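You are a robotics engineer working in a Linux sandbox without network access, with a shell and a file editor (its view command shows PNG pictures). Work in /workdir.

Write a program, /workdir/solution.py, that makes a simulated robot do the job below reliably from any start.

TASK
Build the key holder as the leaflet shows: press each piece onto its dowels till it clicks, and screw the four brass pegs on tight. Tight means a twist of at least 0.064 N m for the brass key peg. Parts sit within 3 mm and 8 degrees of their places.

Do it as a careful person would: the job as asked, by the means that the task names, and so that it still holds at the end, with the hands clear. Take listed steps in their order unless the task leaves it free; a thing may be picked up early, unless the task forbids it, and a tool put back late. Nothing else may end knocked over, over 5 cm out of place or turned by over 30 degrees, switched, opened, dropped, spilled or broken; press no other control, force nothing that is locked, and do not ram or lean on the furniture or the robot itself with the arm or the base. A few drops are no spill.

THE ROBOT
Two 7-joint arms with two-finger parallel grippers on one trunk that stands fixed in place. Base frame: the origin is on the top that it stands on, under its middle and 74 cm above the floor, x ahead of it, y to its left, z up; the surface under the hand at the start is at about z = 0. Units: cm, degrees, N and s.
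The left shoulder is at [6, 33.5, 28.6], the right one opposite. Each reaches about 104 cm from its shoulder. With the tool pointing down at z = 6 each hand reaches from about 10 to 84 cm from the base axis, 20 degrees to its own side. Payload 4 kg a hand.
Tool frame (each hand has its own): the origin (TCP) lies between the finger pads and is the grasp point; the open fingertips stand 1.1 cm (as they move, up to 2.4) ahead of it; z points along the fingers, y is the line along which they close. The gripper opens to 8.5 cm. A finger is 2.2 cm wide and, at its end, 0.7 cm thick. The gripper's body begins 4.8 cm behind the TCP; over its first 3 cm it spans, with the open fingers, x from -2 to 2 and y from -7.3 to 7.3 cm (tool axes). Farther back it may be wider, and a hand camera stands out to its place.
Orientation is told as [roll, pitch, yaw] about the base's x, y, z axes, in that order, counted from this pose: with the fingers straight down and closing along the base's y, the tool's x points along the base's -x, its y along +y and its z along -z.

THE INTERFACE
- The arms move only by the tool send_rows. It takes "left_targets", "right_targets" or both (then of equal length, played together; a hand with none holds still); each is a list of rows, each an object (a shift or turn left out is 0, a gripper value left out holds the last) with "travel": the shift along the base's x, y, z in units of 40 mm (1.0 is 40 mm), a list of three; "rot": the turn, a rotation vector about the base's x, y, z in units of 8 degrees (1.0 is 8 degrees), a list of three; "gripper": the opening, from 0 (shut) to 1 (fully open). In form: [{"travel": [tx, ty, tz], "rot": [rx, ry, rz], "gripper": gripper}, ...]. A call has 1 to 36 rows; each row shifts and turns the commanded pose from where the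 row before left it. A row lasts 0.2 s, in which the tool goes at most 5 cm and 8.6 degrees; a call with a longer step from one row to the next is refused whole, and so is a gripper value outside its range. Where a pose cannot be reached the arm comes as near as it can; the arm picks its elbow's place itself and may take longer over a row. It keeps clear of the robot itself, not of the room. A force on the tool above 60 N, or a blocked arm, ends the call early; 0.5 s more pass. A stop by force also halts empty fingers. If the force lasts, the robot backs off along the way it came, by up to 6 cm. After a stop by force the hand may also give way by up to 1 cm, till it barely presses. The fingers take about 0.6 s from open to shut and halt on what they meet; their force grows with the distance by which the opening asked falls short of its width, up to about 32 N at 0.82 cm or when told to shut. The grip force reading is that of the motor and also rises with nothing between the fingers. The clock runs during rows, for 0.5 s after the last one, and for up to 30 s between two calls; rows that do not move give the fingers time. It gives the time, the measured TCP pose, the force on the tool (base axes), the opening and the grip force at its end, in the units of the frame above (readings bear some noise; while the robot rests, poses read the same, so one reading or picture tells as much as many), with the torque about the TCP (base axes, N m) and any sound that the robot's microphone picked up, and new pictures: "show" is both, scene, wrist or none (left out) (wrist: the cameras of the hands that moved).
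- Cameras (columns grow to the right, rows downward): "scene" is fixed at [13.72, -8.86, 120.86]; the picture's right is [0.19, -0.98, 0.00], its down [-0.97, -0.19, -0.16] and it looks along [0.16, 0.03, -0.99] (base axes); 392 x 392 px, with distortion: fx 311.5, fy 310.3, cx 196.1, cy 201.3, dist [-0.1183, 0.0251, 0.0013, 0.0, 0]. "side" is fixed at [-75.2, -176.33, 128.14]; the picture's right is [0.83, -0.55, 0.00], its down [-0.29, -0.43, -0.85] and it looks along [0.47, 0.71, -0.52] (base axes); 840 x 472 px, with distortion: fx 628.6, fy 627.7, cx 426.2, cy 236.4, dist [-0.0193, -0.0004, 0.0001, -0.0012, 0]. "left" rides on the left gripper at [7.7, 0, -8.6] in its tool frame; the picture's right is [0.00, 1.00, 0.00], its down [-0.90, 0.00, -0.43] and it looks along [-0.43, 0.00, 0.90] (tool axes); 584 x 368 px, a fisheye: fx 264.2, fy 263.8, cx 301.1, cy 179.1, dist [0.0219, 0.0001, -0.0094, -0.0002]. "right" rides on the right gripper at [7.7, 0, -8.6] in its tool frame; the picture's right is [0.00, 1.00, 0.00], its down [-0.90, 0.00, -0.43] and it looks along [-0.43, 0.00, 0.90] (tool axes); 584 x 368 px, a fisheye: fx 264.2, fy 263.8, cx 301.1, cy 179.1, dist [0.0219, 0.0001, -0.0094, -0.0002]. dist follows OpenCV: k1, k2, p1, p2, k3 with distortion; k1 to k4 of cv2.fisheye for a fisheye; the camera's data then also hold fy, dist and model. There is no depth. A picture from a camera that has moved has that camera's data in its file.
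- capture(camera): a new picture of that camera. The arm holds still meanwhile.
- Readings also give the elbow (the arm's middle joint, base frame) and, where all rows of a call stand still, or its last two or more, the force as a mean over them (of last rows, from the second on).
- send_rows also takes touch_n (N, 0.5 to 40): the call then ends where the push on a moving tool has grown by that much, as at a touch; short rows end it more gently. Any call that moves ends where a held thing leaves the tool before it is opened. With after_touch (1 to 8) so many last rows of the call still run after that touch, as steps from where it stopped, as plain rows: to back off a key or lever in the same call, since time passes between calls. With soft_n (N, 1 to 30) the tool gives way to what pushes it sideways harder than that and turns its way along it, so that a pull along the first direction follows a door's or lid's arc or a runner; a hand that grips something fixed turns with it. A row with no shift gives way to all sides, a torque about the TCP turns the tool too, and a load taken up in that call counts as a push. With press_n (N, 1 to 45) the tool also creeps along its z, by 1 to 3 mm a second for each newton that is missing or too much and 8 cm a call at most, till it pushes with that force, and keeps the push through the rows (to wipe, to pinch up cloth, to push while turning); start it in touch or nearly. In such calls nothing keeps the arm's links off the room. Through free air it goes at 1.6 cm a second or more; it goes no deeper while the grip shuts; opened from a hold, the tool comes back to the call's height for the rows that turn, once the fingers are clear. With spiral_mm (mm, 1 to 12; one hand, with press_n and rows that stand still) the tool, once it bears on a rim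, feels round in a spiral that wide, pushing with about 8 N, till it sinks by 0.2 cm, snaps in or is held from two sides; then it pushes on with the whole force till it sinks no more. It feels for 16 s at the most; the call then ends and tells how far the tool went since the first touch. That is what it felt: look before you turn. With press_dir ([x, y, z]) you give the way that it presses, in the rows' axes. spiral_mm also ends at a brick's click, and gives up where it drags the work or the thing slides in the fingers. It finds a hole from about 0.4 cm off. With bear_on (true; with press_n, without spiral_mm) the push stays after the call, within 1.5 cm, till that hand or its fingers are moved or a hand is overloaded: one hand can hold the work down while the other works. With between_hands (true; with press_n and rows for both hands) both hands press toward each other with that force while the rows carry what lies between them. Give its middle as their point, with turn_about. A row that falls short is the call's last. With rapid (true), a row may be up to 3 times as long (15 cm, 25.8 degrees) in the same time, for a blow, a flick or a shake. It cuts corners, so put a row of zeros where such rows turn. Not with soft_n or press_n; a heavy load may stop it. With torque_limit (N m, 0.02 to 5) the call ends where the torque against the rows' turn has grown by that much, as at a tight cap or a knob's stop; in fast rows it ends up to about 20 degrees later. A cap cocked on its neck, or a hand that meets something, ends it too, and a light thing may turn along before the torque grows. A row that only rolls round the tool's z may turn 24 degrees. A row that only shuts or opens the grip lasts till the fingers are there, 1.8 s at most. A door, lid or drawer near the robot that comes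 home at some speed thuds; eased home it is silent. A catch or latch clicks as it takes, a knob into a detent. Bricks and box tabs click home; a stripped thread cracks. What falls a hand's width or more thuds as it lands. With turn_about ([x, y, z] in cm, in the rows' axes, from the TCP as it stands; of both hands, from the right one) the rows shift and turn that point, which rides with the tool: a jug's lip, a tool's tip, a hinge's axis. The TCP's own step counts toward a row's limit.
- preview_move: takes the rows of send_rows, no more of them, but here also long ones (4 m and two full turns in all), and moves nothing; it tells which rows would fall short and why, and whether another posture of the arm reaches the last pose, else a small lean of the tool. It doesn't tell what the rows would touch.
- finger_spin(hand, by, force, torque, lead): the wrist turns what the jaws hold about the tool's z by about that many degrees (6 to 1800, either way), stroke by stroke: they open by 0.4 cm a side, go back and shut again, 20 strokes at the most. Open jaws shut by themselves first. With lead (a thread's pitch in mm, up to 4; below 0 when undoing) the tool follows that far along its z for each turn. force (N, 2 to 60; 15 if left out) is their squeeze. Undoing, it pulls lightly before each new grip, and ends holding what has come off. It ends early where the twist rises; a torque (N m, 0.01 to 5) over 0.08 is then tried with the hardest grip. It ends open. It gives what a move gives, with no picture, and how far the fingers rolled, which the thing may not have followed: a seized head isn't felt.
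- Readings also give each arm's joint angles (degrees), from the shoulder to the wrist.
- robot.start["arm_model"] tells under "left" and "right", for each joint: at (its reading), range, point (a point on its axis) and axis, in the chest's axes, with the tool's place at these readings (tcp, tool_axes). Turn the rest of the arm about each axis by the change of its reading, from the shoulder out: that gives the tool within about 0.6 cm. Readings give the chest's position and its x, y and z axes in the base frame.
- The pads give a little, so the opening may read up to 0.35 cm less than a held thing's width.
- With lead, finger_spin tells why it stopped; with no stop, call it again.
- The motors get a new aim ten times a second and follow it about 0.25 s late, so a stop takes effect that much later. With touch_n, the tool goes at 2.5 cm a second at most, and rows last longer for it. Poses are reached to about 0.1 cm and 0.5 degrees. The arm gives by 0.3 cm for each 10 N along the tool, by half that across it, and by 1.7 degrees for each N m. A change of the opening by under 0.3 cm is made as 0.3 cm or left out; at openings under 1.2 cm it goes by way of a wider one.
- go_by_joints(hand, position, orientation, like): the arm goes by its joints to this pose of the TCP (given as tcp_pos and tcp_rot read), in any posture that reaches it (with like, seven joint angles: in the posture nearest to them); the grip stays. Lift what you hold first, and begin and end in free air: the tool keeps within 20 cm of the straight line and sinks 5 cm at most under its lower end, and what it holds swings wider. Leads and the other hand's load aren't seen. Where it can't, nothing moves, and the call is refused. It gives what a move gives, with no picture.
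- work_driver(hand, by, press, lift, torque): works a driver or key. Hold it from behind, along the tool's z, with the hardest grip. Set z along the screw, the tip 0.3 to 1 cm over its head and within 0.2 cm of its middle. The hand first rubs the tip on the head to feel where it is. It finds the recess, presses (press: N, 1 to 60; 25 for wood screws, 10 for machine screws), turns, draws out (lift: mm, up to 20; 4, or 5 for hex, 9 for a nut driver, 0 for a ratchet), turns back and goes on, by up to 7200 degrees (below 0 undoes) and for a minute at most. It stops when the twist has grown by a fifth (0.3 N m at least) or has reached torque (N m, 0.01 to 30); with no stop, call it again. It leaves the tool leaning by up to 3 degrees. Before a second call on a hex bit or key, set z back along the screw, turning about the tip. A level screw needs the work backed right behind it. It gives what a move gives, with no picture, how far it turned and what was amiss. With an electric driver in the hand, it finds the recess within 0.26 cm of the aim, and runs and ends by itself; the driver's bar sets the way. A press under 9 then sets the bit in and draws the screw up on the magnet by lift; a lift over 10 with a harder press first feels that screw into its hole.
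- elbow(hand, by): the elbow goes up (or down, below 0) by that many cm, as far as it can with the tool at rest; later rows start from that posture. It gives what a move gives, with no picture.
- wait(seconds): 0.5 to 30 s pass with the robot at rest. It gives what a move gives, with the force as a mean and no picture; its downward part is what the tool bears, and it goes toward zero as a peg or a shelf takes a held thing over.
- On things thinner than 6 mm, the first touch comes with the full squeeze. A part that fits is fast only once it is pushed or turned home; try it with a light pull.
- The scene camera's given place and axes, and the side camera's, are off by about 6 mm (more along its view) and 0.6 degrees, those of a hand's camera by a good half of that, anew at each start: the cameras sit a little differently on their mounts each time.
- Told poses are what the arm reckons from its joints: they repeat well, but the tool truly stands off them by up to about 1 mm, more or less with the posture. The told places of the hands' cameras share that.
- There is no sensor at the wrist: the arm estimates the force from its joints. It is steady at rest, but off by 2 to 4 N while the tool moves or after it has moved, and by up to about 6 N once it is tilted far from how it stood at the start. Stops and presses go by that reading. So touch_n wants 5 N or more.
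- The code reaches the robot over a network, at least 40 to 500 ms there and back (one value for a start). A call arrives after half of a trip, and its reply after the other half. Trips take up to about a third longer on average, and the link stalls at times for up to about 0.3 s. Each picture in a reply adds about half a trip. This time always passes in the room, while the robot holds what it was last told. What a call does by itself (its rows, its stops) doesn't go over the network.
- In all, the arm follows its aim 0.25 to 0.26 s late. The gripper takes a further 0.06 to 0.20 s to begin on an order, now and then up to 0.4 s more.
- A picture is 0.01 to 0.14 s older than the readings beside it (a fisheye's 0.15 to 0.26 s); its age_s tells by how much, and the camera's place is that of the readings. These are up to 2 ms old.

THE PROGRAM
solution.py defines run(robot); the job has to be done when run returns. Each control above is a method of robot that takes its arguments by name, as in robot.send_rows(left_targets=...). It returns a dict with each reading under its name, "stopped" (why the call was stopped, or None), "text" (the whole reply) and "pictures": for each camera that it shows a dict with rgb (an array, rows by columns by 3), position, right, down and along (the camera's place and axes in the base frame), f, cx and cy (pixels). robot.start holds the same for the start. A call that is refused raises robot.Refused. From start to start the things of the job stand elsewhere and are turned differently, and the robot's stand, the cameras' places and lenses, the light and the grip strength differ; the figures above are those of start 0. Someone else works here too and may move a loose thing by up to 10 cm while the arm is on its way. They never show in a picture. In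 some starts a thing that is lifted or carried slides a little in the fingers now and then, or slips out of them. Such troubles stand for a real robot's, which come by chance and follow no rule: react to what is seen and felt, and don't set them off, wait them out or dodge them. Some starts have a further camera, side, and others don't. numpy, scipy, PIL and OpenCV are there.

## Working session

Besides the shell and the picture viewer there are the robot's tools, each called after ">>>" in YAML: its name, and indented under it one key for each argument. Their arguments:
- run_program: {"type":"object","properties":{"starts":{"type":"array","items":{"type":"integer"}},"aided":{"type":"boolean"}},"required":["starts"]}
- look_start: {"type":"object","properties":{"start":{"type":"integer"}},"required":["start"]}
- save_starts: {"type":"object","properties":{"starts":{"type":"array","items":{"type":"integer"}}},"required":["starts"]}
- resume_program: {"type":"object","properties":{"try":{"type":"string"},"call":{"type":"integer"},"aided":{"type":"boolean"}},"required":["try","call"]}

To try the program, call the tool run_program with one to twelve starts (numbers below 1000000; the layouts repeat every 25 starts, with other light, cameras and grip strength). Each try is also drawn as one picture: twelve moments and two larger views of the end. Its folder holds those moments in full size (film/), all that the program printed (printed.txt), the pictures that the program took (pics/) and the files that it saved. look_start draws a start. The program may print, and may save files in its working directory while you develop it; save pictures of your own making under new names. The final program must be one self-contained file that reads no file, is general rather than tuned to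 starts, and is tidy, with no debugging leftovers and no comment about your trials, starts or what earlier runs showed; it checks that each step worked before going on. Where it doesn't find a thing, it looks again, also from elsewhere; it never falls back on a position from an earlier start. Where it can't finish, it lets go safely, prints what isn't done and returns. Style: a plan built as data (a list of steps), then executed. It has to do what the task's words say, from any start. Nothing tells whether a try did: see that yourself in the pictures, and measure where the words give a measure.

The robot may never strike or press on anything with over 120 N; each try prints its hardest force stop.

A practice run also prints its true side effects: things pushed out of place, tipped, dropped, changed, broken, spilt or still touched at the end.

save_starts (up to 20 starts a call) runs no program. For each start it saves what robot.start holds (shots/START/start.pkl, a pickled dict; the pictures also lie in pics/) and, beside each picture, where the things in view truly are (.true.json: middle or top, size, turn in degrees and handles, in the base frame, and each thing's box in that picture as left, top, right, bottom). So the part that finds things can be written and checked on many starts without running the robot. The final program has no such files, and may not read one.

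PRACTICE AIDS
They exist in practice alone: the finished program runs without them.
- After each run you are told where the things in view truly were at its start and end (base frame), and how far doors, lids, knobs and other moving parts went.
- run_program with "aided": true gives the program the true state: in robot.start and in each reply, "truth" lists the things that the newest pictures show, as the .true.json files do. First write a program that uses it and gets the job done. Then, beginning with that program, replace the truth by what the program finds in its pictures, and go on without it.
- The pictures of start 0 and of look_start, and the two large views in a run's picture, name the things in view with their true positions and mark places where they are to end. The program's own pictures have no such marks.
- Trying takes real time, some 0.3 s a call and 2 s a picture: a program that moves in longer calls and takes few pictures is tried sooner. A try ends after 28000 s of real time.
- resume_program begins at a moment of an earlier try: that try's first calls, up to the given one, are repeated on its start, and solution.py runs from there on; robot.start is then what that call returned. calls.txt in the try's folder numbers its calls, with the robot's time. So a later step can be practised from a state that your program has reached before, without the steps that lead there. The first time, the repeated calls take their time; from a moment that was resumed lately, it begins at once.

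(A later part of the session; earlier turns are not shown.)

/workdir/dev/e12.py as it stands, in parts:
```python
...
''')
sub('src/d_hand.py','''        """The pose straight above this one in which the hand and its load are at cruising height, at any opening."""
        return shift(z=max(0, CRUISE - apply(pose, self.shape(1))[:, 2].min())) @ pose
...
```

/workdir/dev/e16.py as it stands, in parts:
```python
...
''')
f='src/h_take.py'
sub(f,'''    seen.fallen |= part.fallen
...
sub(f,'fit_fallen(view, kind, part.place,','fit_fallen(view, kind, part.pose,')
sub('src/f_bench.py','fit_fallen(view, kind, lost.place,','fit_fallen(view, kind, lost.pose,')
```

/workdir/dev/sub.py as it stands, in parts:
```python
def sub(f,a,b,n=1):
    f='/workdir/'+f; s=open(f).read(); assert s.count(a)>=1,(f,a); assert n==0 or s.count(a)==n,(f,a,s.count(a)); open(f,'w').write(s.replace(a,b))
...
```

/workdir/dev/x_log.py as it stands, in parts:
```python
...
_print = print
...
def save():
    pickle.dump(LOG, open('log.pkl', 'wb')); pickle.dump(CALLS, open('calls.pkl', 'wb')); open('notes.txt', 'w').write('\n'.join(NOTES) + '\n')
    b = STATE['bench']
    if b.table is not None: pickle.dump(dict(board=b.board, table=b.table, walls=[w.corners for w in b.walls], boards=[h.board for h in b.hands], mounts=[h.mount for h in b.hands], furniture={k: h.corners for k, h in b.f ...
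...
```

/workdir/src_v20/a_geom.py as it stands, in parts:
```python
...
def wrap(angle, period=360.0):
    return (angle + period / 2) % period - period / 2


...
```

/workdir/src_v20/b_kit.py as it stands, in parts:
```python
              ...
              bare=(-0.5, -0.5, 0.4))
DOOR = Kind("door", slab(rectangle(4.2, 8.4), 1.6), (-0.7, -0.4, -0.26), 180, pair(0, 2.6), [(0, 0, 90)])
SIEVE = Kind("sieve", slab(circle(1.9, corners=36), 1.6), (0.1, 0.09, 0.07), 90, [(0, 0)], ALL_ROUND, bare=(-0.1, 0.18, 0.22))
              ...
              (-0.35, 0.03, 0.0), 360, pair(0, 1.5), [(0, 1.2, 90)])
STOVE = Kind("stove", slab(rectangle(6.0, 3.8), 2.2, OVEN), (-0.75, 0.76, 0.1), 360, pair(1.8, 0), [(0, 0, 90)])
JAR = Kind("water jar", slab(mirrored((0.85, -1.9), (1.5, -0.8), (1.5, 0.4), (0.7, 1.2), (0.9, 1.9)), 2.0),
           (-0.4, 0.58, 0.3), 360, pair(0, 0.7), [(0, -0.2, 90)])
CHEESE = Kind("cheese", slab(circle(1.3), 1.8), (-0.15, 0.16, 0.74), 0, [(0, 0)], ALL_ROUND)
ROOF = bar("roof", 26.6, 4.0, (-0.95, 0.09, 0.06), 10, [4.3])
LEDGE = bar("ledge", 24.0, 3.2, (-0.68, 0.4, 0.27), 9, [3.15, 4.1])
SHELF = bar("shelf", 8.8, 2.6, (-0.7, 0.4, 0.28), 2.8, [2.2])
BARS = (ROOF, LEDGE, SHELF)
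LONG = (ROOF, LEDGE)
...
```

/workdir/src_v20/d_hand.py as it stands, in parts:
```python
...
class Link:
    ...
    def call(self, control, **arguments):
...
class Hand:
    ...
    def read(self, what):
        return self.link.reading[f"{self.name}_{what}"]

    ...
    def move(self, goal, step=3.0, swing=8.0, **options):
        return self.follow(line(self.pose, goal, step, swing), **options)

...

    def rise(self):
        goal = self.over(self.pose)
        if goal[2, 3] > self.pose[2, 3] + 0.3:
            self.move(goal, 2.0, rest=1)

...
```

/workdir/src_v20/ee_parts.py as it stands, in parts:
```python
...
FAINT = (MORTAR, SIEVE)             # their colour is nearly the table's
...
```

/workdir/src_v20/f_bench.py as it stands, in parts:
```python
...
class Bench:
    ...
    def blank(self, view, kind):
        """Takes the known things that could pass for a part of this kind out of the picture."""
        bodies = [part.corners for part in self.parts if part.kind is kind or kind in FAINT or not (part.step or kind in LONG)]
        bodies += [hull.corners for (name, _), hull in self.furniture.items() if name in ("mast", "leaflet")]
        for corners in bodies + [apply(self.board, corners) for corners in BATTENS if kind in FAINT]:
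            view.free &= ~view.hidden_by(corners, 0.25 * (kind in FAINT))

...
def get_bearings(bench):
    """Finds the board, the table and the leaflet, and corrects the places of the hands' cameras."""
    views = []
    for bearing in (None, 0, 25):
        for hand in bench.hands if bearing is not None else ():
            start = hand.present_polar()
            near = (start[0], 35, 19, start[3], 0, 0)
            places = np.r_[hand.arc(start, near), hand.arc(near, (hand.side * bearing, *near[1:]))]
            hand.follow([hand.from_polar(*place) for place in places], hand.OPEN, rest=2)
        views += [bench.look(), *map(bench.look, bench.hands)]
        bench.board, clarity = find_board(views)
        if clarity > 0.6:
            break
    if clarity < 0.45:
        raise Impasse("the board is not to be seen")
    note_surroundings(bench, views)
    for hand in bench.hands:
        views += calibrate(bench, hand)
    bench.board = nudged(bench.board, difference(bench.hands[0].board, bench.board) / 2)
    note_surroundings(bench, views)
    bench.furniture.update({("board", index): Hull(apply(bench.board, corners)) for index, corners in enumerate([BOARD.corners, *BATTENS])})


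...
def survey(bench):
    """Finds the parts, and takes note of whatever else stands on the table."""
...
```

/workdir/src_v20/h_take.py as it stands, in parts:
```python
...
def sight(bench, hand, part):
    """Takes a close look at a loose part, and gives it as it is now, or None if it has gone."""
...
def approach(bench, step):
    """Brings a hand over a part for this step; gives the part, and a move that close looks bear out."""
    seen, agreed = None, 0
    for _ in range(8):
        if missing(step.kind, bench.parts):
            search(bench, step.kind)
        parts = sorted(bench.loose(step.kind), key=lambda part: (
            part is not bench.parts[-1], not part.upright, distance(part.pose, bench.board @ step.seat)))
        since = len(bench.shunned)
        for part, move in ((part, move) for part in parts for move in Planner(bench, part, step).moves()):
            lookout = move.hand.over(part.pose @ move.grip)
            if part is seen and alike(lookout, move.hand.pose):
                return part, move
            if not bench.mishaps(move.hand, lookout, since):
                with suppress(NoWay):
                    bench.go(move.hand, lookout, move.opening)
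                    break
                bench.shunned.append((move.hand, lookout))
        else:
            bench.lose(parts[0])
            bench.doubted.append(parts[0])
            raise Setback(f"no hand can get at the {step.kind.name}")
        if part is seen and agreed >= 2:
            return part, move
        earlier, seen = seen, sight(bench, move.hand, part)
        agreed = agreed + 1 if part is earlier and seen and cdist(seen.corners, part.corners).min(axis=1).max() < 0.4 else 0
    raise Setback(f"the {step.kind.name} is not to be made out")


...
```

```bash
cd /workdir; cat src/i_fit.py; dev/n.sh 033_start42 1700 2330 150 | grep -v "holes False"
```

```text
# ---------------------------------------------------------------------------------------------
# Fitting a part
# ---------------------------------------------------------------------------------------------

def find_seat(bench, hand, view, seat):
    """Where the picture shows a seat, going by the board, its pins and the fitted parts."""
    bodies = [(solid, inverse(seat) @ bench.board @ pose) for solid, pose in bench.landmarks()]
    blockers = [(part.kind.solid, part.pose) for part in bench.parts if part.pose[2, 3] > BOARD_TOP + 0.5]
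    return refine(view, bodies, hand.board @ inverse(bench.board) @ seat, (0.15, 0.15, 0.04, 0.3, 0.3, 0.4),
                  blockers=blockers, windows=(4, 3, 2, 1.5, 1, 0.8))


def line_up(bench, hand, seat):
    """The tool's pose that puts the held part on its seat, from a picture of both."""
    view, part, axes = bench.look(hand), hand.holding, hand.pose[:3, :3]
    free = refit(view, part, axes)
    starts = [part.pose, shifted_in_picture(view, part.pose, view.project(free.pose[:3, 3]) - view.project(part.pose[:3, 3]))]
    steady = max((polished(view, part.kind, pose, (0.2, 0.12, 0, 0, 0, 1), axes) for pose in starts), key=lambda fit: fit.support)
    slid = free.support > steady.support + (0.3 if part.kind is SHELF else 0.15) and np.abs(difference(free.pose, steady.pose) / (0.3, 0.3, 0.3, 3, 3, 3)).max() > 1
    part.pose = free.pose if slid else steady.pose
    if part.kind is SIEVE and abs(mesh_angle(view, part.pose)) < 20:
        part.pose = spun(part.pose, mesh_angle(view, part.pose))
    hand.held = inverse(hand.pose) @ part.pose
    if slid or steady.support < 0.3:
        part.fallen = True
        raise Setback(f"the {part.kind.name} does not sit in the fingers as it was taken")
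    found = find_seat(bench, hand, view, seat)
    if found.support < 0.35:
        raise Setback("the board is not to be made out")
    return found.pose @ inverse(hand.held)


def lower(bench, hand, seat):
    """Lines the held part up and lowers it, clear of close neighbours, till it bears; gives the tool's pose at the seat."""
    points = apply(seat, hand.holding.kind.solid.edges[:, :3])
    beside = [hull for hull in (Hull(part.corners) for part in bench.parts if part.step) if clearance(points, [hull]) < 0.4]
    aside = max([np.zeros(3), *raised(circle(0.3))], key=lambda step: clearance(points + step, beside))
    above = shift(z=max([BOARD_TOP + DOWEL_HEIGHT, *(hull.high[2] for hull in beside)]) - BOARD_TOP + 0.4) @ shift(*aside)
    pose = above @ hand.board @ inverse(bench.board) @ seat @ inverse(hand.held)
    if not alike(hand.pose, pose):
        bench.go(hand, hand.over(pose))
    if hand.move(shift(z=0.6) @ pose, 1.0, touch_n=8)["stopped"]:
        raise Setback("the way down to the board is not free")
    hand.move(pose, 0.5, touch_n=8, rest=2)
    for _ in range(3):
        goal = line_up(bench, hand, seat)
        miss = difference(above @ goal, hand.pose)
        hand.settle(above @ goal)
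        if np.linalg.norm(miss[:3]) < 0.4 and np.linalg.norm(miss[3:]) < 2:
            break
    close = shift(z=DOWEL_HEIGHT + 0.2) @ goal
    if not hand.move(shift(*aside) @ close, 0.4, touch_n=6)["stopped"]:
        hand.settle(close)
        hand.move(shift(z=-0.2) @ goal, 0.1, touch_n=6)
    return goal


def comes_off(bench, hand):
    """Pulls lightly at the held part. The board lies loose in its frame: if it comes along, it is put back."""
    pose, part, clicks, before = hand.pose, hand.holding, bench.link.clicks, bench.look(hand)
    before.free &= ~before.hidden_by(part.corners, 0.7)
    points = raised(part.pose[:2, 3] + grid(*[np.arange(-7, 7, 0.1)] * 2), BOARD_TOP - 0.01)
    points = points[BOARD.contains(apply(inverse(bench.board), points)) & before.shows(before.project(points))]
    held_back = any(hand.move(shift(z=0.7) @ pose, 0.2, touch_n=10, rest=2)["stopped"] for _ in range(2))
    if not held_back and bench.link.clicks <= clicks:
        after = bench.look(hand)
        points = points[after.shows(after.project(points))][None]
        stayed, followed = (np.abs(sample(after.image, view.project(points)) - sample(before.image, before.project(points))).mean()
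                            for view in (after, before))
        if stayed < followed:
            return True
    hand.move(shift(z=-0.7) @ hand.pose, 0.15, touch_n=6)
    return False


def engage(bench, hand, seat, force, height):
    """Feels for the pins with the held part; says whether it has gone onto them, to this height over its seat or lower."""
    goal, clicks = lower(bench, hand, seat), bench.link.clicks

    def on_pins():
        x, y, z = difference(hand.pose, goal)[:3]
        return bench.link.clicks > clicks or math.hypot(x, y) < 0.45 and -0.35 < z < height

    for _ in range(3):
        outcome = hand.play([{}] * 4, press_n=force, **({} if on_pins() else {"spiral_mm": 2.5}))["stopped"]
        if on_pins():
            return True
        if "sank" not in (outcome or ""):
            break
    if not comes_off(bench, hand):
        return True
    hand.rise()
    return False


def caught(bench, hand, seat):
    """Takes the push off the held part, and feels whether its dowels hold it, on all sides that have no close neighbour."""
    pose, points = hand.pose, apply(seat, hand.holding.kind.solid.edges[:, :3])
    neighbours = [Hull(part.corners) for part in bench.parts if part.step]
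    hand.move(shift(z=0.5) @ pose)
    for way in raised(circle(0.6, corners=4)) @ seat[:3, :3].T:
        if clearance(points + way / 2, neighbours) > 0:
            hand.move(shift(*way) @ pose, 0.07, touch_n=7, rest=1)
            if distance(hand.pose, pose) > 0.3:
                return False
    return True


def goes_on(bench, hand, seat):
    """Presses the held piece down as hard as the grip allows; says whether it is on its dowels."""
    clicks = bench.link.clicks
    if not engage(bench, hand, seat, 14, 0.3):
        return False
    if bench.link.clicks <= clicks:
        hand.play([{}] * 6, press_n=20)
    if bench.link.clicks > clicks or caught(bench, hand, seat) or not comes_off(bench, hand):
        return True
    hand.rise()
    return False


def stays_on(bench, move, part):
    """Takes hold of a part on its seat again, and says whether it is fast."""
    part.fallen = True
    take(part, replace(move, opening=move.width + SLACK))
    return not comes_off(bench, move.hand)


def push_home(bench, hand, step):
    """Presses on the part's top with the shut fingers, till it clicks."""
    clicks = bench.link.clicks
    hand.grip(0)
    for (x, y), force in [((0, 0), 32), *((hole, 44) for hole in step.kind.holes)]:
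        pose = hand.pose
        pose[:3, 3] = apply(hand.board @ step.seat, (x, y, step.kind.height / 2 + fingertip(0)))
        hand.move(hand.over(pose))
        hand.move(shift(z=1.4) @ pose, 1.0, touch_n=8)
        hand.move(shift(z=-0.3) @ pose, 0.2, touch_n=6)
        hand.play([{}] * 8, press_n=force)
        hand.rise()
        if bench.link.clicks > clicks:
            return


def press_on(bench, move, step):
    """Presses the held piece onto its dowels till it clicks. If no click is heard, a light pull tells whether it is fast."""
    hand, part, clicks = move.hand, move.hand.holding, bench.link.clicks
    if not any(goes_on(bench, hand, seat) for seat in (move.target, spun(move.target, -move.swing))):
        part.fallen = True
        raise Setback(f"the {step.kind.name} does not find its dowels")
    part.pose[2, 3] = move.target[2, 3]
    hand.release(SLACK)
    hand.rise()
    if bench.link.clicks <= clicks:
        push_home(bench, hand, step)
    if bench.link.clicks <= clicks:
        if not stays_on(bench, move, part):
            raise Setback(f"the {step.kind.name} does not click home")
        hand.release(SLACK)
        hand.rise()


def tighten(bench, hand, swing):
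    """Turns the held peg stroke by stroke and lets it go; says whether it has come tight."""
    start, rolled, stops = hand.pose, 0, 0
    start[:2, 3] = hand.holding.pose[:2, 3]
    hand.holding.fallen, hand.holding = True, None
    while rolled < 1800:
        reply = bench.link.call("finger_spin", hand=hand.name, by=swing, force=20, torque=0.12, lead=1.0)
        if hand.width < 0.5:
            raise Setback("the peg has come off its stud")
        rolled += reply["fingers rolled"]
        tight = "twist" in (reply["stopped"] or "")
        stops += bool(reply["stopped"])
        if tight and rolled > 900 or stops > 2:
            break
        hand.move(shift(z=-min(rolled, 1080) / 3600) @ start, swing=8.5)
    hand.rise()
    return tight


def screw_on(bench, move, step):
    """Screws the held peg onto its stud till it is tight."""
    hand, part = move.hand, move.hand.holding
    if not any(engage(bench, hand, move.target, 8, 0.5) for _ in range(2)):
        raise Setback("the peg does not find its stud")
    for _ in range(3):
        if tighten(bench, hand, move.swing):
            return
        if not stays_on(bench, move, part):
            raise Setback("the peg does not take its thread")
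    hand.release(SLACK)
    raise Impasse("a peg does not come tight")


def shows_seated(bench, hand, view, step):
    """Whether the picture shows the step's part on its seat."""
    seat = find_seat(bench, hand, view, bench.board @ step.seat).pose
    blockers = [(part.kind.solid, part.pose) for part in bench.parts if part.step and part.step is not step]
    fit = refine(view, [(step.kind.solid, np.eye(4))], seat, (0.2, 0.2, 0, 0, 0, 3), blockers=blockers)
    return fit.support > 0.35 and np.abs(difference(fit.pose, seat) / (0.3, 0.3, 0.3, 8, 8, 8)).max() < 1


def confirm(bench, hand, part):
    """Checks from where the hand is, and if need be from other sides, that a fitted part sits on its seat."""
    others = (bench.look_from(hand, bench.above(hand, part.pose[:3, 3], 12, (twist, twist + 30))) for twist in (75, 165, 255))
    if not any(shows_seated(bench, hand, view, part.step) for view in filter(None, chain([bench.look(hand)], others))):
        part.step, part.fallen = None, True
        raise Setback(f"the {part.kind.name} does not sit on its seat")


def mend(bench, hand):
    """Presses the pieces down again after a pop, the nearest first, till there is a click for each of them."""
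    pieces = [part for part in bench.parts if part.step and part.kind is not PEG]
    for part in sorted(pieces, key=lambda part: distance(part.pose, hand.pose)):
        if bench.link.clicks < len(pieces):
            confirm(bench, hand, part)
            push_home(bench, hand, part.step)
    bench.link.popped = False


def attach(bench, move, step):
    """Fits the held part and checks the work."""
    hand, part = move.hand, move.hand.holding
    (screw_on if step.kind is PEG else press_on)(bench, move, step)
    part.pose, part.step = bench.board @ step.seat, step
    confirm(bench, hand, part)
    if bench.link.popped:
        mend(bench, hand)
1721 c741 p87 sight shelf ('0.84', [-0.01, 0.02, -0. ]), '')
1721 c741 p87 take shelf fit right at [ 42.45 -23.95 1.3 ] r35 t194 l0 w1.40 -> [34.64 8.22 2.5 ] t144 c-0.5
1736 c748 p87 PRINT Trying again, as the way down to the board is not free.
1745 c754 p87 PRINT Trying again, as something is in the way of the shelf.
1762 c765 p88 holes True
1762 c765 p88 PRINT The shelf is not where it was.
1762 c765 p88 sight shelf ('0.78', [-2.87, -5.11, -0. ]), 'FALLEN tilt 180')
1770 c770 p89 sight shelf ('0.84', [-0.01, 0.06, -0. ]), 'FALLEN tilt 180')
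1770 c770 p89 take shelf hand over left at [39.55 21.98 1.3 ] r36 t254 l0 w1.40 c0.2
1834 c799 p91 sight shelf ('0.91', [ 0.15, 0.25, -0.02]), 'FALLEN tilt 90')
1834 c799 p91 take shelf hand over left at [ 42.61 -23.73 0.7 ] r67 t91 l0 w2.60 c-0.5
1896 c827 p93 sight shelf ('0.88', [ 0.04, -0.03, -0. ]), '')
1896 c827 p93 take shelf fit left at [ 42.49 -24. 1.3 ] r68 t207 l0 w1.40 -> [34.64 8.22 2.5 ] t131 c-0.3
1913 c836 p94 line_up held [-0.02 0.11 0. 0. 0. -0.35] miss [-0.08 0. 1.13 0.58 0.01 0.14]
1918 c839 p94 lower h0.58 F [0.6, -3.8, 1.4]
1921 c840 p94 press {'press_n': 14, 'spiral_mm': 2.5} went [-0.01 -0.06 0.68] -0.01 F [-1.4, -2.2, 1.6] : SANK
1923 c841 p94 press {'press_n': 20} went [-0. -0. 0.02] -0.00 F [-4.4, 0.3, 19.6] 
1924 c842 p94 HEARD pop
1926 c843 p94 push_home shelf
1934 c848 p94 press {'press_n': 32} went [ 0.01 -0.02 0.02] 0.00 F [-3.7, 2.2, 32.1] 
1943 c853 p94 press {'press_n': 44} went [ 0.01 -0.03 0.03] 0.00 F [-6.6, 5.5, 44.6] 
1952 c858 p94 press {'press_n': 44} went [ 0.02 -0.04 0.03] 0.10 F [-6.5, 6.2, 45.3] 
1953 c859 p94 take shelf fit left at [34.61 8.38 2.5 ] r38 t131 l1 w1.40 -> [34.64 8.22 2.5 ] t131 c-0.3
1958 c861 p94 PRINT Trying again, as the fingers met something by the shelf.
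1964 c865 p95 sight shelf ('0.78', [ 0.05, 0.12, -0.17]), 'FALLEN tilt 1')
1973 c868 p96 sight shelf ('0.78', [-0. , -0.06, 0.03]), 'FALLEN tilt 1')
1982 c871 p97 sight shelf ('0.81', [ 0.01, 0.04, -0.01]), 'FALLEN tilt 1')
1982 c871 p97 take shelf set down left at [34.66 8.47 2.34] r40 t134 l13 w1.40 -> [42.44 24.03 1.3 ] t137 c7.7
1998 c877 p98 HEARD pop
1998 c878 p99 comes_off True
2012 c887 p100 sight shelf ('0.79', [ 0.02, -0.15, -0. ]), '')
2012 c887 p100 take shelf fit left at [42.45 23.88 1.3 ] r38 t134 l0 w1.40 -> [34.64 8.22 2.5 ] t311 c1.6
2033 c897 p101 line_up held [ 0.14 0.13 0. -0. 0. -0.37] miss [-0.15 0.05 1.11 0.35 0.06 0.32]
2042 c903 p101 lower h0.20 F [1.0, -3.6, 0.7]
2043 c904 p101 press {'press_n': 14} went [-0.04 0.03 0.33] -0.00 F [-0.1, -1.0, 11.4] 
2046 c907 p102 seated True 0.77/1.00 [ 0.03 -0. -0. 0. 0. 0.46]
2046 c907 p102 mend 9
2046 c908 p103 seated True 0.80/1.00 [ 0.03 -0. -0. 0. -0. 0.59]
2046 c908 p103 push_home shelf
2056 c913 p103 press {'press_n': 32} went [-0.01 0.02 0.02] 0.00 F [-3.3, 1.3, 30.8] 
2064 c918 p103 press {'press_n': 44} went [0.01 0.03 0.03] -0.10 F [-6.1, 2.4, 43.3] 
2073 c923 p103 press {'press_n': 44} went [-0.01 0.02 0.03] 0.10 F [-6.3, 3.8, 44.0] 
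2074 c925 p104 seated True 0.72/1.00 [ 0.03 -0.03 -0. -0. 0. -1.86]
2074 c925 p104 push_home pot
2083 c930 p104 press {'press_n': 32} went [-0.09 0.05 0.07] 0.00 F [-4.4, -3.2, 29.9] 
2089 c935 p105 sight water jar ('0.71', [ 0.08, 0.08, -0. ]), '')
2089 c935 p105 take water jar fit right at [ 42.5 -39.74 1. ] r37 t249 l0 w3.00 -> [37.34 5.83 2.2 ] t231 c-1.7
2108 c945 p106 line_up held [-0.13 0.01 0. -0. -0. -0.24] miss [-0.13 -0.04 2.91 -0.16 -0.15 -0.04]
2122 c955 p106 lower h0.45 F [-0.4, 0.5, 1.6]
2128 c956 p106 press {'press_n': 14, 'spiral_mm': 2.5} went [-0.06 -0.04 0.64] -0.10 F [-0.1, 0.0, -0.6] ): SANK
2131 c959 p107 seated True 0.61/1.00 [-0.07 -0.01 -0. 0. -0. -0.19]
2142 c962 p108 sight cheese ('0.87', [ 0.15, 0.1 , -0. ]), '')
2142 c962 p108 take cheese set down right at [ 23.59 -45.76 0.9 ] r22 t174 l12 w2.60 -> [ 36.47 -53.98 0.9 ] t175 c0.1
2171 c974 p109 sight cheese ('0.81', [0.04, 0.03, 0. ]), '')
2171 c974 p109 take cheese fit right at [ 36.51 -53.95 0.9 ] r37 t175 l0 w2.60 -> [36.74 10.83 2.1 ] t235 c-1.1
2193 c984 p110 PRINT Trying again, as the cheese does not sit in the fingers as it was taken.
2226 c998 p111 sight cheese ('0.90', [-0.03, 0.01, -0.54]), 'FALLEN tilt 3')
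2226 c998 p111 take cheese set down left at [42.4 24.04 0.36] r38 t173 l3 w2.60 -> [42.44 24.03 0.9 ] t173 c-1.6
2260 c1010 p112 sight cheese ('0.83', [ 0.4 , -0.17, -0. ]), '')
2260 c1010 p112 take cheese fit left at [42.84 23.86 0.9 ] r38 t183 l0 w2.60 -> [36.74 10.83 2.1 ] t216 c-1.2
2285 c1021 p113 line_up held [-0.1 0.02 0. 0. -0. 0. ] miss [-0.2 -0.01 2.92 0.24 -0.03 -0.3 ]
2298 c1031 p113 lower h0.61 F [-0.2, -2.5, 0.2]
2300 c1032 p113 press {'press_n': 14, 'spiral_mm': 2.5} went [-0.05 0.05 0.72] 0.10 F [0.8, -0.4, 3.1] : SANK
2303 c1035 p114 seated True 0.60/1.00 [ 0.06 0.01 -0. -0. -0. -0.86]
2310 c1039 p114 PRINT The key holder is built.
```

```bash
cd /workdir; cat src/g_plan.py
```

```text
# ---------------------------------------------------------------------------------------------
# Choosing a grip, and where to take a part with it
# ---------------------------------------------------------------------------------------------

SLACK = 0.6                         # by how much the fingers open to let go among neighbours
DRAG = 7.0                          # how far a part is pulled out of a tight place
LEANS = (0, 12, -12, 22, -22, 32, -32, 42, 52)


@dataclass(eq=False)
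class Move:
    """One hand takes a part as it rests, and brings it to the target."""
    hand: Hand
    grip: np.ndarray                # the tool's pose in the part's frame
    width: float
    opening: float
    cost: float
    aim: str = None                 # "fit", "set down", "hand over", "put away" or "drag"
    target: np.ndarray = None
    swing: int = 0                  # how far the hand can turn clockwise at the target


def pinch(part, centre, yaw, lean, low):
    """The tool's pose and opening for a grip round this point, with the fingertips at the height low.

    A lean above zero tips the hand away from its camera.
    """
    frame = shift(*centre) @ turn(z=yaw)
    outline = apply(inverse(frame) @ part.pose, part.kind.solid.edges[:, :3])
    across = outline[(np.abs(outline[:, 0]) < 1.15) & (outline[:, 2] > low - centre[2]), 1]
    width = np.ptp(across)
    sine, cosine, rise = abs(math.sin(math.radians(lean))), math.cos(math.radians(lean)), max(0.3, centre[2] - low)
    wide = min(rise * cosine / max(sine, 1e-6), (2.2 - rise * sine) / cosine)
    side = -1 if lean < 0 else 1
    corner = shift(side * (wide - rise * sine / cosine) / 2, (across.min() + across.max()) / 2, low - centre[2])
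    return frame @ corner @ DOWN @ turn(y=lean) @ shift(1.1 * side, 0, -fingertip(width)), width


def holds(part, spare):
    """The middle, the yaw and the drawback of each way to hold a part; spare ones don't serve to fit it."""
    kind, pose, size = part.kind, part.pose, part.kind.solid.size
    flat = abs(pose[2, 2]) > 0.5
    if kind is PEG and not flat:
        return [(apply(pose, (0, 0, 0.85)), heading(pose[:3, 2]), 0)]
    ways = [(apply(pose, (x, y, 0)), heading(pose[:3, 0]) + angle, 0.3 * abs(x)) for x, y, angle in kind.holds if flat]
    if spare and not (flat and kind.round):
        for along, across in permutations(np.argsort(np.abs(pose[2, :3]))[:2]):
            reach = min(3.1, size[along] / 2 - 1.1)
            ways += [(pose[:3, 3] + offset * pose[:3, along], heading(pose[:3, along]), 1.2 * flat + 0.2 * abs(offset))
                     for offset in ((0, -reach, reach) if reach > 1.5 else (0,)) if size[across] < 7]
    return ways


def grips(part, leans, lows=None, spare=True):
    """Ways to grip a part: the tool's pose in its frame, the width and the drawback."""
    rest = part.settled if part.askew else part
    if lows is None:
        lows = max(0.25, rest.pose[2, 3] - 0.9) + np.array((0, 0.3, 0.6) if part.askew else (0,))
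    for (centre, yaw, drawback), flip, lean, low in product(holds(rest, spare), (0, 180), leans, lows):
        pose, width = pinch(rest, centre, yaw + flip, lean, low)
        bite = rest.corners[:, 2].max() - low
        unseen = max(0, apply(inverse(pose), rest.corners)[:, 0].max() - CAMERA[0] - 1.5)
        yield inverse(rest.pose) @ pose, width, drawback + unseen + 3 * max(0, 1.2 - bite) + 0.3 * abs(bite - 1.5)


def last_resorts(part):
    """Grips for a part in a tight place: along or across any of its axes, also off its middle or by its top alone."""
    middle, axes, top = part.pose[:3, 3], part.pose[:3, :3].T, part.corners[:, 2].max()
    lows = np.arange(top - 0.7, max(0.25, part.corners[:, 2].min() + 0.2, top - 2.3), -0.5)
    yaws = {round(heading(axis) / 3) * 3 % 90 for axis in axes if abs(axis[2]) < 0.8}
    for yaw, quarter in product(range(0, 90, 15) if part.kind.round and abs(axes[2, 2]) > 0.8 else yaws, range(0, 360, 90)):
        frame = shift(*middle[:2]) @ turn(z=yaw + quarter)
        x, y, z = apply(inverse(frame) @ part.pose, part.kind.solid.edges[:, :3]).T
        reach = max(0.7, np.ptp(x) / 2 - 0.4)
        for offset, low in product(np.linspace(-reach, reach, max(5, 2 * round(reach / 0.8) + 1)), lows):
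            between = y[(np.abs(x - offset) < 1.15) & (z > low)]
            for lean in (0, 20, -20) if len(between) and 1 < np.ptp(between) < 7 else ():
                pose, width = pinch(part, apply(frame, (offset, 0, middle[2])), yaw + quarter, lean, low)
                yield inverse(part.pose) @ pose, width, abs(offset) + 2 * max(0, 1.5 - top + low)


def tipped(part, grip):
    """The part as it rests after a quarter turn about the line of the fingers."""
    pose = part.settled.pose
    return Part(part.kind, turn(*90 * (pose @ grip)[:3, 1]) @ pose).settled


def tipping_grips(part):
    """Grips that tip a part toward upright, with the fingers clear of the table before and after."""
    for grip, width, drawback in grips(part, (-20, -26, -32)):
        after = tipped(part, grip).pose
        if after[2, 2] > part.settled.pose[2, 2] + 0.7 and after[2, 3] < 2.5:
            lowest = apply(after @ grip, (-1.1, 0, fingertip(width)))[2], apply(after @ grip, (1.1, 0, fingertip(width)))[2]
            yield inverse(after) @ shift(z=max(0, 0.3 - min(lowest))) @ after @ grip, width, drawback


def taking_over(kind, grip):
    """The other hand's grip on a long part, toward its other end and a quarter turn farther round, and its width."""
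    along, across, toward = np.round(grip[:3, :3].T)
    outward, inward = -along * np.sign(along @ grip[:3, 3]), across * (-1 if across[2] > 0 else 1)
    depth, width = np.abs([inward, toward]) @ kind.solid.size
    other = shift(*2.3 * outward + (min(2.0, depth - 0.3) - depth / 2 - fingertip(width)) * inward)
    other[:3, :3] = np.c_[outward, np.cross(inward, outward), inward]
    return other, width


class Planner:
    """Finds the next move for a part on the way to its place."""

    def __init__(self, bench, part, step):
        self.bench, self.part, self.step = bench, part, step
        self.hulls = {hand: bench.obstacles(hand, part, parked=True) + bench.pins for hand in bench.hands}
        self.known = {}

    def cost(self, hand, pose, opening, room, extra=()):
        """How awkward and how tight it is to come down to a pose; infinite without this much room."""
        key = (hand, opening, room, len(extra), np.round(pose, 2).tobytes())
            cost = self.bench.strain(hand, pose)
            if cost < math.inf:
                cost = max(cost, self.bench.strain(hand, shift(z=CRUISE) @ pose) - 1)
                points = apply(pose, hand_shape(opening))
                gap = clearance(points, self.hulls[hand])
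                free = gap >= room and points[:, 2].min() > 0.15 and clearance(points, extra) > 0.1
                free = free and all(clearance(points + (0, 0, z), self.hulls[hand]) >= room for z in (3, CRUISE))
                cost += 3 * self.bench.mishaps(hand, pose)
                cost = cost + max(0, 2 - gap / (2 * room)) if free else math.inf
            self.known[key] = cost

    def picks(self, part, ways, margins=(2.2, 1.1), room=0.3):
        """The ways to take a part with these grips, the best first. A hand that is there already is preferred."""
        moves, itself = [], [Hull(part.corners)]
        for (grip, width, drawback), hand in product(ways, self.bench.hands):
            pose = part.pose @ grip
            cost, margin = min((self.cost(hand, pose, width + margin, room, itself) + 2.2 - margin, margin) for margin in margins)
            if cost < math.inf:
                moves.append(Move(hand, grip, width, width + margin, cost + drawback - 2 * (part is self.part and alike(pose, hand.pose))))
        return sorted(moves, key=lambda move: move.cost)

    def fittings(self, part):
        """Moves that take a standing part straight to its place.

        The hand needs room to swing there: to screw a peg on, or to try the window the other way round.
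        """
        kind, pitch = part.kind, part.kind.period or 15
        lows = [1.9] if kind is PEG else np.arange(max(0.35, kind.height - 2.25), kind.height - 0.6, 0.3)
        seats = [self.bench.board @ self.step.seat @ turn(z=-angle) for angle in range(0, 360, pitch)]
        if any(Part(kind, seats[0]).overlaps(other) for other in self.bench.loose(kind) if other is not self.part):
            return []
        moves = []
        for move in self.picks(part, grips(part, [0], lows, spare=False)):
            costs = [self.cost(move.hand, seat @ move.grip, move.width + SLACK + 0.4 * (kind is PEG), 0.12) for seat in seats]
            for swing, drawback in {WINDOW: [(90, 0)], PEG: [(120, 0), (60, 2), (30, 4)]}.get(kind, [(0, 0)]):
                worst = np.max([np.roll(costs, -count) for count in range(swing // pitch + 1)], axis=0)
                if worst.min() < math.inf:
                    moves.append(replace(move, aim="fit", cost=move.cost + worst.min() + drawback, target=seats[worst.argmin()], swing=swing))
        return sorted(moves, key=lambda move: move.cost)

    @cached_property
    def spots(self):
        """Free places on the table from which the part can be fitted, each with its drawback."""
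        bench, seat = self.bench, self.bench.board @ self.step.seat
        cells = apply(bench.board, raised(grid(*(np.arange(low + 10, high - 9, 3.0) for low, high in zip(*bench.table))), 0.6))
        fitters = [hand for hand in bench.hands if 25.5 < hand.polar(seat)[1] < 71]
        spots = []
        for cell in cells:
            stretch = min(abs(math.dist(cell[:2], hand.shoulder[:2]) - 44) for hand in fitters or bench.hands)
            gap = clearance(cell[None], self.hulls[bench.hands[0]], 9.0)
            if stretch < 20 and gap > 3.5:
                cramped = 0.15 * max(0, stretch - 8) + 0.4 * (9 - gap) + 0.25 * max(0, 16 - cell[0])
                spots.append((0.03 * math.dist(cell, self.part.pose[:3, 3]) + cramped, cell[:2]))
        spread = []
        for cost, spot in sorted(spots, key=lambda entry: entry[0]):
            if all(math.dist(spot, other) > 7 for _, other in spread):
                spread.append((cost, spot))
        return spread[:24]

    def settings(self, move, rest):
        """Ways to set the gripped part down so that it rests like this one, the best first."""
        level = shift(*-rest.pose[:2, 3]) @ rest.pose
        options = [(drawback, shift(*spot) @ turn(z=yaw) @ level) for drawback, spot in self.spots for yaw in range(0, 360, 30)]
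        rated = [(drawback + self.bench.strain(move.hand, target @ move.grip), drawback, target) for drawback, target in options]
        for strain, drawback, target in sorted(rated, key=lambda entry: entry[0]):
            if strain < math.inf and clearance(apply(target, rest.kind.solid.edges[:, :3]), self.hulls[move.hand], 3.0) > 2.2:
                cost = self.cost(move.hand, target @ move.grip, move.width + 1.6, 0.5)
                if cost < math.inf:
                    yield replace(move, aim="set down", cost=move.cost + drawback + cost, target=target)

    def showings(self, giver, grip):
        """The poses in which a long part can be held out to the other hand, the best first."""
        kind, taker = self.part.kind, self.bench.other(giver)
        other, width = taking_over(kind, grip)
        slant = levelled(np.eye(4), -unit(grip[:3, 2] + other[:3, 2]))
        poses = [shift(x, y, 10.5) @ turn(z=yaw) @ slant for x, y, yaw in grid(range(20, 51, 6), range(-20, 21, 10), range(0, 360, 20))]
        rated = [(self.bench.strain(giver, pose @ grip) + self.bench.strain(taker, pose @ other), pose) for pose in poses]
        for strain, pose in sorted(rated, key=lambda entry: entry[0]):
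            if strain < math.inf and clearance(apply(pose, kind.solid.edges[:, :3]), self.hulls[giver]) >= 2:
                stances = [(hand, pose @ hold @ shift(z=z)) for hand, hold in ((giver, grip), (taker, other)) for z in (0, -5)]
                if all(self.bench.strain(hand, stance) < math.inf and
                       clearance(apply(stance, hand_shape(width + 3)), self.hulls[hand]) >= 2 for hand, stance in stances):
                    yield pose

    def raisings(self, part):
        """Moves that bring a part a quarter turn nearer to upright; long ones go from hand to hand for that."""
        if part.kind.solid.size.max() > 8 and part.settled.pose[2, 3] < 3:
            for move in self.picks(part, grips(part, [0])):
                if move.grip[:3, 3] @ move.grip[:3, 0] > 3 and all(
                        next(self.showings(move.hand, turn(y=angle) @ move.grip), None) is not None for angle in (0, 180)):
                    yield replace(move, aim="hand over")
        else:
            for move in self.picks(part, tipping_grips(part)):
                settings = islice(self.settings(move, tipped(part, move.grip)), 12)
                yield from islice((each for each in settings if next(self.advances(Part(part.kind, each.target)), None)), 2)

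    def drags(self, part):
        """Moves that pull a part out of a tight place on the table, with the shut fingers pressed on its top."""
        top, edges = part.corners[:, 2].max(), apply(part.pose, part.kind.solid.edges[:, :3])
        face, ways, moves = part.corners[part.corners[:, 2] > top - 0.2], raised(circle(1, corners=12)), []
        narrowest = np.ptp(face @ ways.T, axis=0).min()
        for hand, way in product(self.bench.hands, () if part.askew else ways):
            shifts = [shift(*length * way) for length in np.linspace(0, DRAG, 4)]
            room = [clearance(apply(each, edges), self.hulls[hand], 9.0) for each in shifts]
            for yaw, lean in product(range(0, 360, 90), (0, 25, 40, 50)) if min(room) >= min(room[0], 1) and room[-1] > room[0] + 2 else ():
                pose = turn(*lean * np.cross(UP, way)) @ turn(z=heading(way) + yaw) @ DOWN
                points = apply(pose, hand_shape(0))
                pose = shift(*face.mean(axis=0) + narrowest / 4 * way - points[points[:, 2] < points[:, 2].min() + 0.01].mean(axis=0)) @ pose
                cost = max(self.cost(hand, each @ pose, 0, 1.0) for each in shifts) + 9 - room[-1]
                if cost < math.inf:
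                    moves.append(Move(hand, inverse(part.pose) @ pose, 0, 0, cost, "drag", shifts[-1] @ part.pose))
        return sorted(moves, key=lambda move: move.cost)

    def advances(self, part):
        return self.raisings(part) if not part.upright else iter(() if part.askew else self.fittings(part))

    def moves(self):
        """The possible next moves, the best first: on toward the place, or else to where that is easier."""
        part = self.part
        direct = list(islice(self.advances(part), 4))
        bearable = 5.5 if part.upright else 13
        yield from (move for move in direct if move.cost < bearable)
        awkward = [(move.cost, move) for move in direct if move.cost >= bearable]
        rest, picks, drags = part.settled if part.askew else part, self.picks(part, grips(part, LEANS))[:5], self.drags(part)
        yield from (drag for drag in drags if all(drag.cost + 4 < move.cost for move in picks))
        shifts = [shifting for move in picks for shifting in islice(self.settings(move, rest), 8)]
        for shifting in sorted(shifts, key=lambda move: move.cost):
            following = next(self.advances(Part(part.kind, shifting.target)), None)
            if following and following.cost + 2 < min((move.cost for move in direct), default=math.inf):
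                if following.cost < bearable:
                    yield shifting
                else:
                    awkward.append((following.cost + 2 + shifting.cost / 4, shifting))
        yield from (move for _, move in sorted(awkward, key=lambda entry: entry[0]))
        yield from (replace(move, aim="put away") for move in self.picks(part, last_resorts(part), (1.2, 0.6), 0.05))
        yield from drags
```

```bash
cd /workdir; grep -h -A3 "sight .* None" runs/027_*/notes.txt runs/03[23]_*/notes.txt | grep -c None; for f in runs/027_*/notes.txt runs/03[23]_*/notes.txt; do grep -A4 "sight .* None" $f | grep "None\|found" | sed "s/^/$(echo $f | cut -d/ -f2) /" | sed 's/  */ /g' | cut -c1-100; done; grep -n "def alike" -A5 src/a_geom.py; head -12 dev/t63.py dev/t65.py dev/t76.py dev/t80.py | cut -c1-200
```

```text
8
032_start31 742 c296 p42 sight brass peg None
032_start31 746 c299 p43 found 0.63 [ 36.33 -38.08 0.95] 90
032_start33 1517 c621 p71 sight roof None
032_start33 1522 c624 p72 found 0.88 [ 40.4 -34.34 2. ] 0
032_start37 173 c87 p22 sight window None
032_start37 177 c90 p23 found 0.93 [ 16.18 -39.82 1.86] 90
033_start43 960 c354 p43 sight sieve None
033_start43 963 c357 p44 found 0.48 [ 46.59 -31.93 0.8 ] 0
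033_start45 1457 c588 p68 sight shelf None
033_start45 1463 c591 p69 found 0.63 [51.82 46.17 0.7 ] 90
033_start45 1468 c594 p70 sight shelf None
033_start45 1473 c597 p71 found 0.50 [51.82 46.17 0.7 ] 90
033_start45 1478 c600 p72 sight shelf None
033_start45 1500 c613 p75 found 0.49 [51.69 46.15 0.7 ] 90
033_start45 1506 c616 p76 sight shelf None
033_start45 1561 c646 p83 found 0.68 [26.79 14.36 5.47] 29
86:def alike(pose, other):
87-    """Whether two poses are much the same, apart from their height."""
88-    return distance(pose, other) < 3 and np.linalg.norm(difference(pose, other)[3:]) < 14
89-
90-
91-def spun(pose, angle):
==> dev/t63.py <==
# survey test: run the survey's recognition on saved pictures and compare with the truth
from runlib import *
import sys
RUNS='011_start10 011_start16 011_start22 011_start8 012_start0 012_start1 013_start1 013_start2 013_start4 014_start3 014_start6 015_start1 015_start4 016_start4 017_start0 017_start2 017_start3 017_
def one(run):
    b,L,view=load(run); idx=[i for i,l in enumerate(L) if l[0] in ('survey','sweep')]
    T=all_truth([L[i] for i in idx]); T=[t for t in T if any(k.name.split()[-1]==t['name'].split()[-1] for k in KINDS)]
    views=[view(i) for i in idx]
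    import lib
    lib.sweep=lambda bench: views
    ALL=[]
    _d=lib.detect

==> dev/t65.py <==
# replay close looks through examine() and compare with the truth
from runlib import *
import re
def one(run):
    b,L,view=load2(run); out=[]; scores=[]
    notes=open(f'../runs/{run}/notes.txt').read()
    for i,l in enumerate(L):
        if l[0]!='sight' or not l[2].get('truth'): continue
        m=re.search(r' p%d +sight ([a-z ]+?) (\(|None|True)(.*)'%(i+1),notes)
        if not m: continue
        k=KIND[m.group(1)]; v=view(i); h=v.hand
        if not b.loose(k): continue

==> dev/t76.py <==
# line_up replays against the truth
from runlib import *
import glob
def one(run):
    b,L,view=load2(run); out=[]
    for i,l in enumerate(L):
        if l[0]!='line_up' or not l[2].get('truth') or not l[2].get('state'): continue
        v=view(i); h=v.hand; p=h.holding; k=p.kind
        if ONLY and k not in BARS: continue
        T=[t for t in l[2]['truth'] if t['name'].split()[-1]==k.name.split()[-1]]
        t=min(T,key=lambda t:math.dist(t['centre'],p.pose[:3,3]),default=None)
        if t is None: continue

==> dev/t80.py <==
# fallen fits against the truth, single view
from runlib import *
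import re,glob,time
def cases():
    out=[]
    for pat in sys.argv[1:]:
        for r in sorted(glob.glob('../runs/'+pat)):
            run=r.split('/')[-1]; notes=open(r+'/notes.txt').read()
            idx=[(int(m.group(1))-1,m.group(2)) for m in re.finditer(r' p(\d+) +sight ([a-z ]+?) (\(|None|True)(.*)',notes) if 'FALLEN' in m.group(4) or re.search(r' p%s +holes'%m.group(1),notes)]
            if run=='023_start20': idx=idx[::3]
            if run=='020_start20': idx=idx[:12]
            for k in range(0,len(idx),16): out.append((run,idx[k:k+16]))
```

```bash
cd /workdir; python - <<'E'
import sys; sys.path.insert(0,'dev')
from sub import sub
K='src/b_kit.py'
sub(K,'(-0.7, -0.4, -0.26), 180','(-0.65, -0.36, -0.24), 180')
sub(K,'(-0.75, 0.76, 0.1)','(-0.75, 0.7, 0.09)')
sub(K,'(-0.4, 0.58, 0.3)','(-0.42, 0.54, 0.27)')
sub(K,'(-0.15, 0.16, 0.74)','(-0.2, 0.15, 0.69)')
sub(K,'(-0.95, 0.09, 0.06)','(-1.05, 0.09, 0.06)')
sub(K,'(-0.68, 0.4, 0.27)','(-0.68, 0.37, 0.23)')
sub(K,'(-0.7, 0.4, 0.28)','(-0.57, 0.35, 0.22)')
sub('src/f_bench.py','''        bodies = [part.corners for part in self.parts if part.kind is kind or kind in FAINT or not (part.step or kind in LONG)]
''','''        bodies = [part.corners for part in self.parts
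                  if math.dist(part.kind.tint[1:], kind.tint[1:]) < 0.15 or kind in FAINT or not (part.step or kind in LONG)]
''')
sub('src/h_take.py','''        earlier, seen = seen, sight(bench, move.hand, part)
''','''        earlier, seen = seen, sight(bench, move.hand, part)
        if seen is None:
            bench.shunned.append((move.hand, part.pose @ move.grip))
''')
sub('src/d_hand.py','''    def rise(self):
''','''    def unfold(self):
        """Swings the shoulder or the wrist forward if it is bent backward; the tool ends where it is."""
        angles = np.array(self.read("joint angles"))
        for bend in (1, 5):
            if angles[bend] < 0:
                angles[bend - 1:bend + 2] = wrap(angles[bend - 1:bend + 2] * (1, -1, 1) + (180, 0, 180))
                self.link.call("go_by_joints", hand=self.name, position=self.read("tcp_pos"), orientation=self.read("tcp_rot"),
                               like=angles.tolist())

    def rise(self):
''')
sub('src/f_bench.py','''    views = []
    for bearing in (None, 0, 25):
''','''    views = []
    for hand in bench.hands:
        hand.unfold()
    for bearing in (None, 0, 25):
''')
E
grep -n "def wrap" -A3 src/a_geom.py; cat dev/build.sh; cat dev/x_resume.py | head -40; cat > dev/x_bear.py <<'E'


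def run(robot):
    bench = Bench(robot)
    try:
        for hand in bench.hands:
            _print(hand.name, hand.read("joint angles"), hand.read("tcp_pos"), hand.read("elbow"))
        get_bearings(bench)
        for c in CALLS:
            if c[1] == 'go_by_joints': _print(c[2], c[3]['text'][:900])
        survey(bench)
        _print(len(bench.parts))
    except (Impasse, Setback) as reason:
        _print(f"Stopping, as {reason}.")
    save()
E
dev/build.sh src/[a-y]*.py dev/x_log.py dev/x_bear.py
```

```text
57:def wrap(angle, period=360.0):
58-    return (angle + period / 2) % period - period / 2
59-
60-
#!/bin/bash
# usage: build.sh files...  -> solution.py
cat "$@" > /workdir/solution.py && python -m py_compile /workdir/solution.py && wc -l /workdir/solution.py


def _resumed(robot):
    d = '/workdir/runs/' + RESUME[0]
    L = pickle.load(open(d + '/log.pkl', 'rb')); B = pickle.load(open(d + '/bench.pkl', 'rb'))
    st = [l for l in L if l[2]['call'] <= RESUME[1] and l[2]['state']][-1][2]['state']; del L
    start = pickle.load(open('/workdir/shots/%d/start.pkl' % (int(RESUME[0].split('start')[1]) % 25), 'rb'))
    now = robot.wait(seconds=0.5); robot.start = {**start, **now}
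    b = Bench(robot); b.board, b.table = B['board'], B['table']
    b.furniture = {k: Hull(c) for k, c in B['furniture'].items()}; b.walls = [Hull(c) for c in B['walls']]
    K = {s.kind.name: s.kind for s in PLAN}
    b.parts = [Part(K[n], P, 1.0, PLAN[k] if k is not None else None) for n, P, k in st['parts']]
    for h, m, bb, (_, hi, held) in zip(b.hands, B['mounts'], B['boards'], st['hands']):
        h.mount, h.board = m, bb
        if hi is not None and h.width < 8 and RESUME[2]: h.holding, h.held = b.parts[hi], held
    left = [s for s in PLAN if not any(p.step is s for p in b.parts)]
    for p in b.loose(left[0].kind): p.fallen = True
    try:
        b.link.clicks = sum(1 for p in b.parts if p.step and p.kind is not PEG)
        carry_out(b, PLAN[:PLAN.index(left[0]) + RESUME[3]]); left = b.pending()
    except (Impasse, Setback) as reason:
        print(f"Stopping, as {reason}.")
    stand_clear(b, PLAN[0]); print('Not done', len(left))
_run = _resumed
2441 /workdir/solution.py
```

>>> run_program:
  starts: [47]

```text
start 47: the program ran to its end; ended at 93 s after 56 calls; force stops 0; side effects: none; picture: runs/036_start47/film.png
truly, at the start (base frame, cm): miniature ledge middle [16.1, 13.5, 1.6], turned 0.0 degrees; miniature roof middle [25.5, -24.0, 2.0], turned -14.0 degrees; miniature shelf middle [21.7, 23.7, 0.7], turned -78.0 degrees; miniature stove middle [37.1, 15.2, 1.1], turned -123.0 degrees; miniature pot middle [42.9, 26.9, 1.0], turned -53.0 degrees; miniature mortar middle [39.3, 40.5, 1.1], turned -120.0 degrees; miniature pestle middle [26.9, 23.6, 0.9], turned 9.0 degrees; miniature door middle [6.8, 41.6, 0.8], turned 81.0 degrees; miniature window middle [34.5, -55.9, 0.8], turned 140.0 degrees; miniature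 water jar middle [46.4, -38.7, 1.0], turned -13.0 degrees; miniature cheese middle [31.9, -44.6, 0.9], turned 106.0 degrees; miniature sieve middle [31.4, -36.3, 0.8], turned 137.0 degrees; brass key peg middle [25.7, -43.3, 1.0], turned 96.0 degrees; brass key peg middle [15.3, -52.9, 1.0], turned -47.0 degrees; brass key peg middle [19.7, -42.5, 1.0], turned 165.0 degrees; brass key peg middle [24.0, -37.6, 1.0], turned -65.0 degrees
truly, at the end (base frame, cm): miniature ledge middle [16.1, 13.5, 1.6], turned 0.0 degrees; miniature roof middle [25.5, -24.0, 2.0], turned -14.0 degrees; miniature shelf middle [21.7, 23.7, 0.7], turned -78.0 degrees; miniature stove middle [37.1, 15.2, 1.1], turned -123.0 degrees; miniature pot middle [42.9, 26.9, 1.0], turned -53.0 degrees; miniature mortar middle [39.3, 40.5, 1.1], turned -120.0 degrees; miniature pestle middle [26.9, 23.6, 0.9], turned 9.0 degrees; miniature door middle [6.8, 41.6, 0.8], turned 81.0 degrees; miniature window middle [34.5, -55.9, 0.8], turned 140.0 degrees; miniature water jar middle [46.4, -38.7, 1.0], turned -13.0 degrees; miniature cheese middle [31.9, -44.6, 0.9], turned 106.0 degrees; miniature sieve middle [31.4, -36.3, 0.8], turned 137.0 degrees; brass key peg middle [25.7, -43.3, 1.0], turned 96.0 degrees; brass key peg middle [15.3, -52.9, 1.0], turned -47.0 degrees; brass key peg middle [19.7, -42.5, 1.0], turned 165.0 degrees; brass key peg middle [24.0, -37.6, 1.0], turned -65.0 degrees
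left [32.4, 42.5, -8.6, 47.5, 5.8, 90.4, 141.3] [54.35, -1.94, 29.01] [30.21, 18.29, 59.7]
right [114.6, -38.2, 75.4, 95.9, 37.0, 94.3, 140.1] [41.32, -35.39, 33.81] [17.58, -55.81, 62.01]
{'hand': 'right', 'position': [41.32, -35.39, 33.81], 'orientation': [0.0, -0.1, -0.1], 'like': [-65.39999999999998, 38.19999999999999, -104.60000000000002, 95.9, 37.0, 94.3, 140.1]} time: 8.5
left_tcp_pos: [54.35, -1.94, 29.01]
left_tcp_rot: [0.0, 0.0, 0.0]
left_force: [0.3, 0.1, 0.0]
left_moment: [-0.01, 0.03, 0.0]
left_width: 8.53
left_gripper_force: 0.0
left_joint angles: [32.4, 42.5, -8.6, 47.4, 5.8, 90.4, 141.3]
left_elbow: [30.21, 18.29, 59.7]
right_tcp_pos: [41.33, -35.42, 33.78]
right_tcp_rot: [-0.1, 0.1, 0.0]
right_force: [0.8, 0.7, -0.7]
right_moment: [-0.13, 0.15, 0.04]
right_width: 8.53
right_gripper_force: 0.0
right_joint angles: [-60.0, 38.3, -100.4, 92.7, 37.7, 94.4, 140.2]
right_elbow: [17.71, -55.8, 62.0]
chest position: [0.01, -0.01, 28.57]
chest axes: [[1.0, 0.0, 0.0], [0.0, 1.0, 0.0], [0.0, 0.0, 1.0]]
t41 Looking from elsewhere: the right hand finds no free way.
16
```

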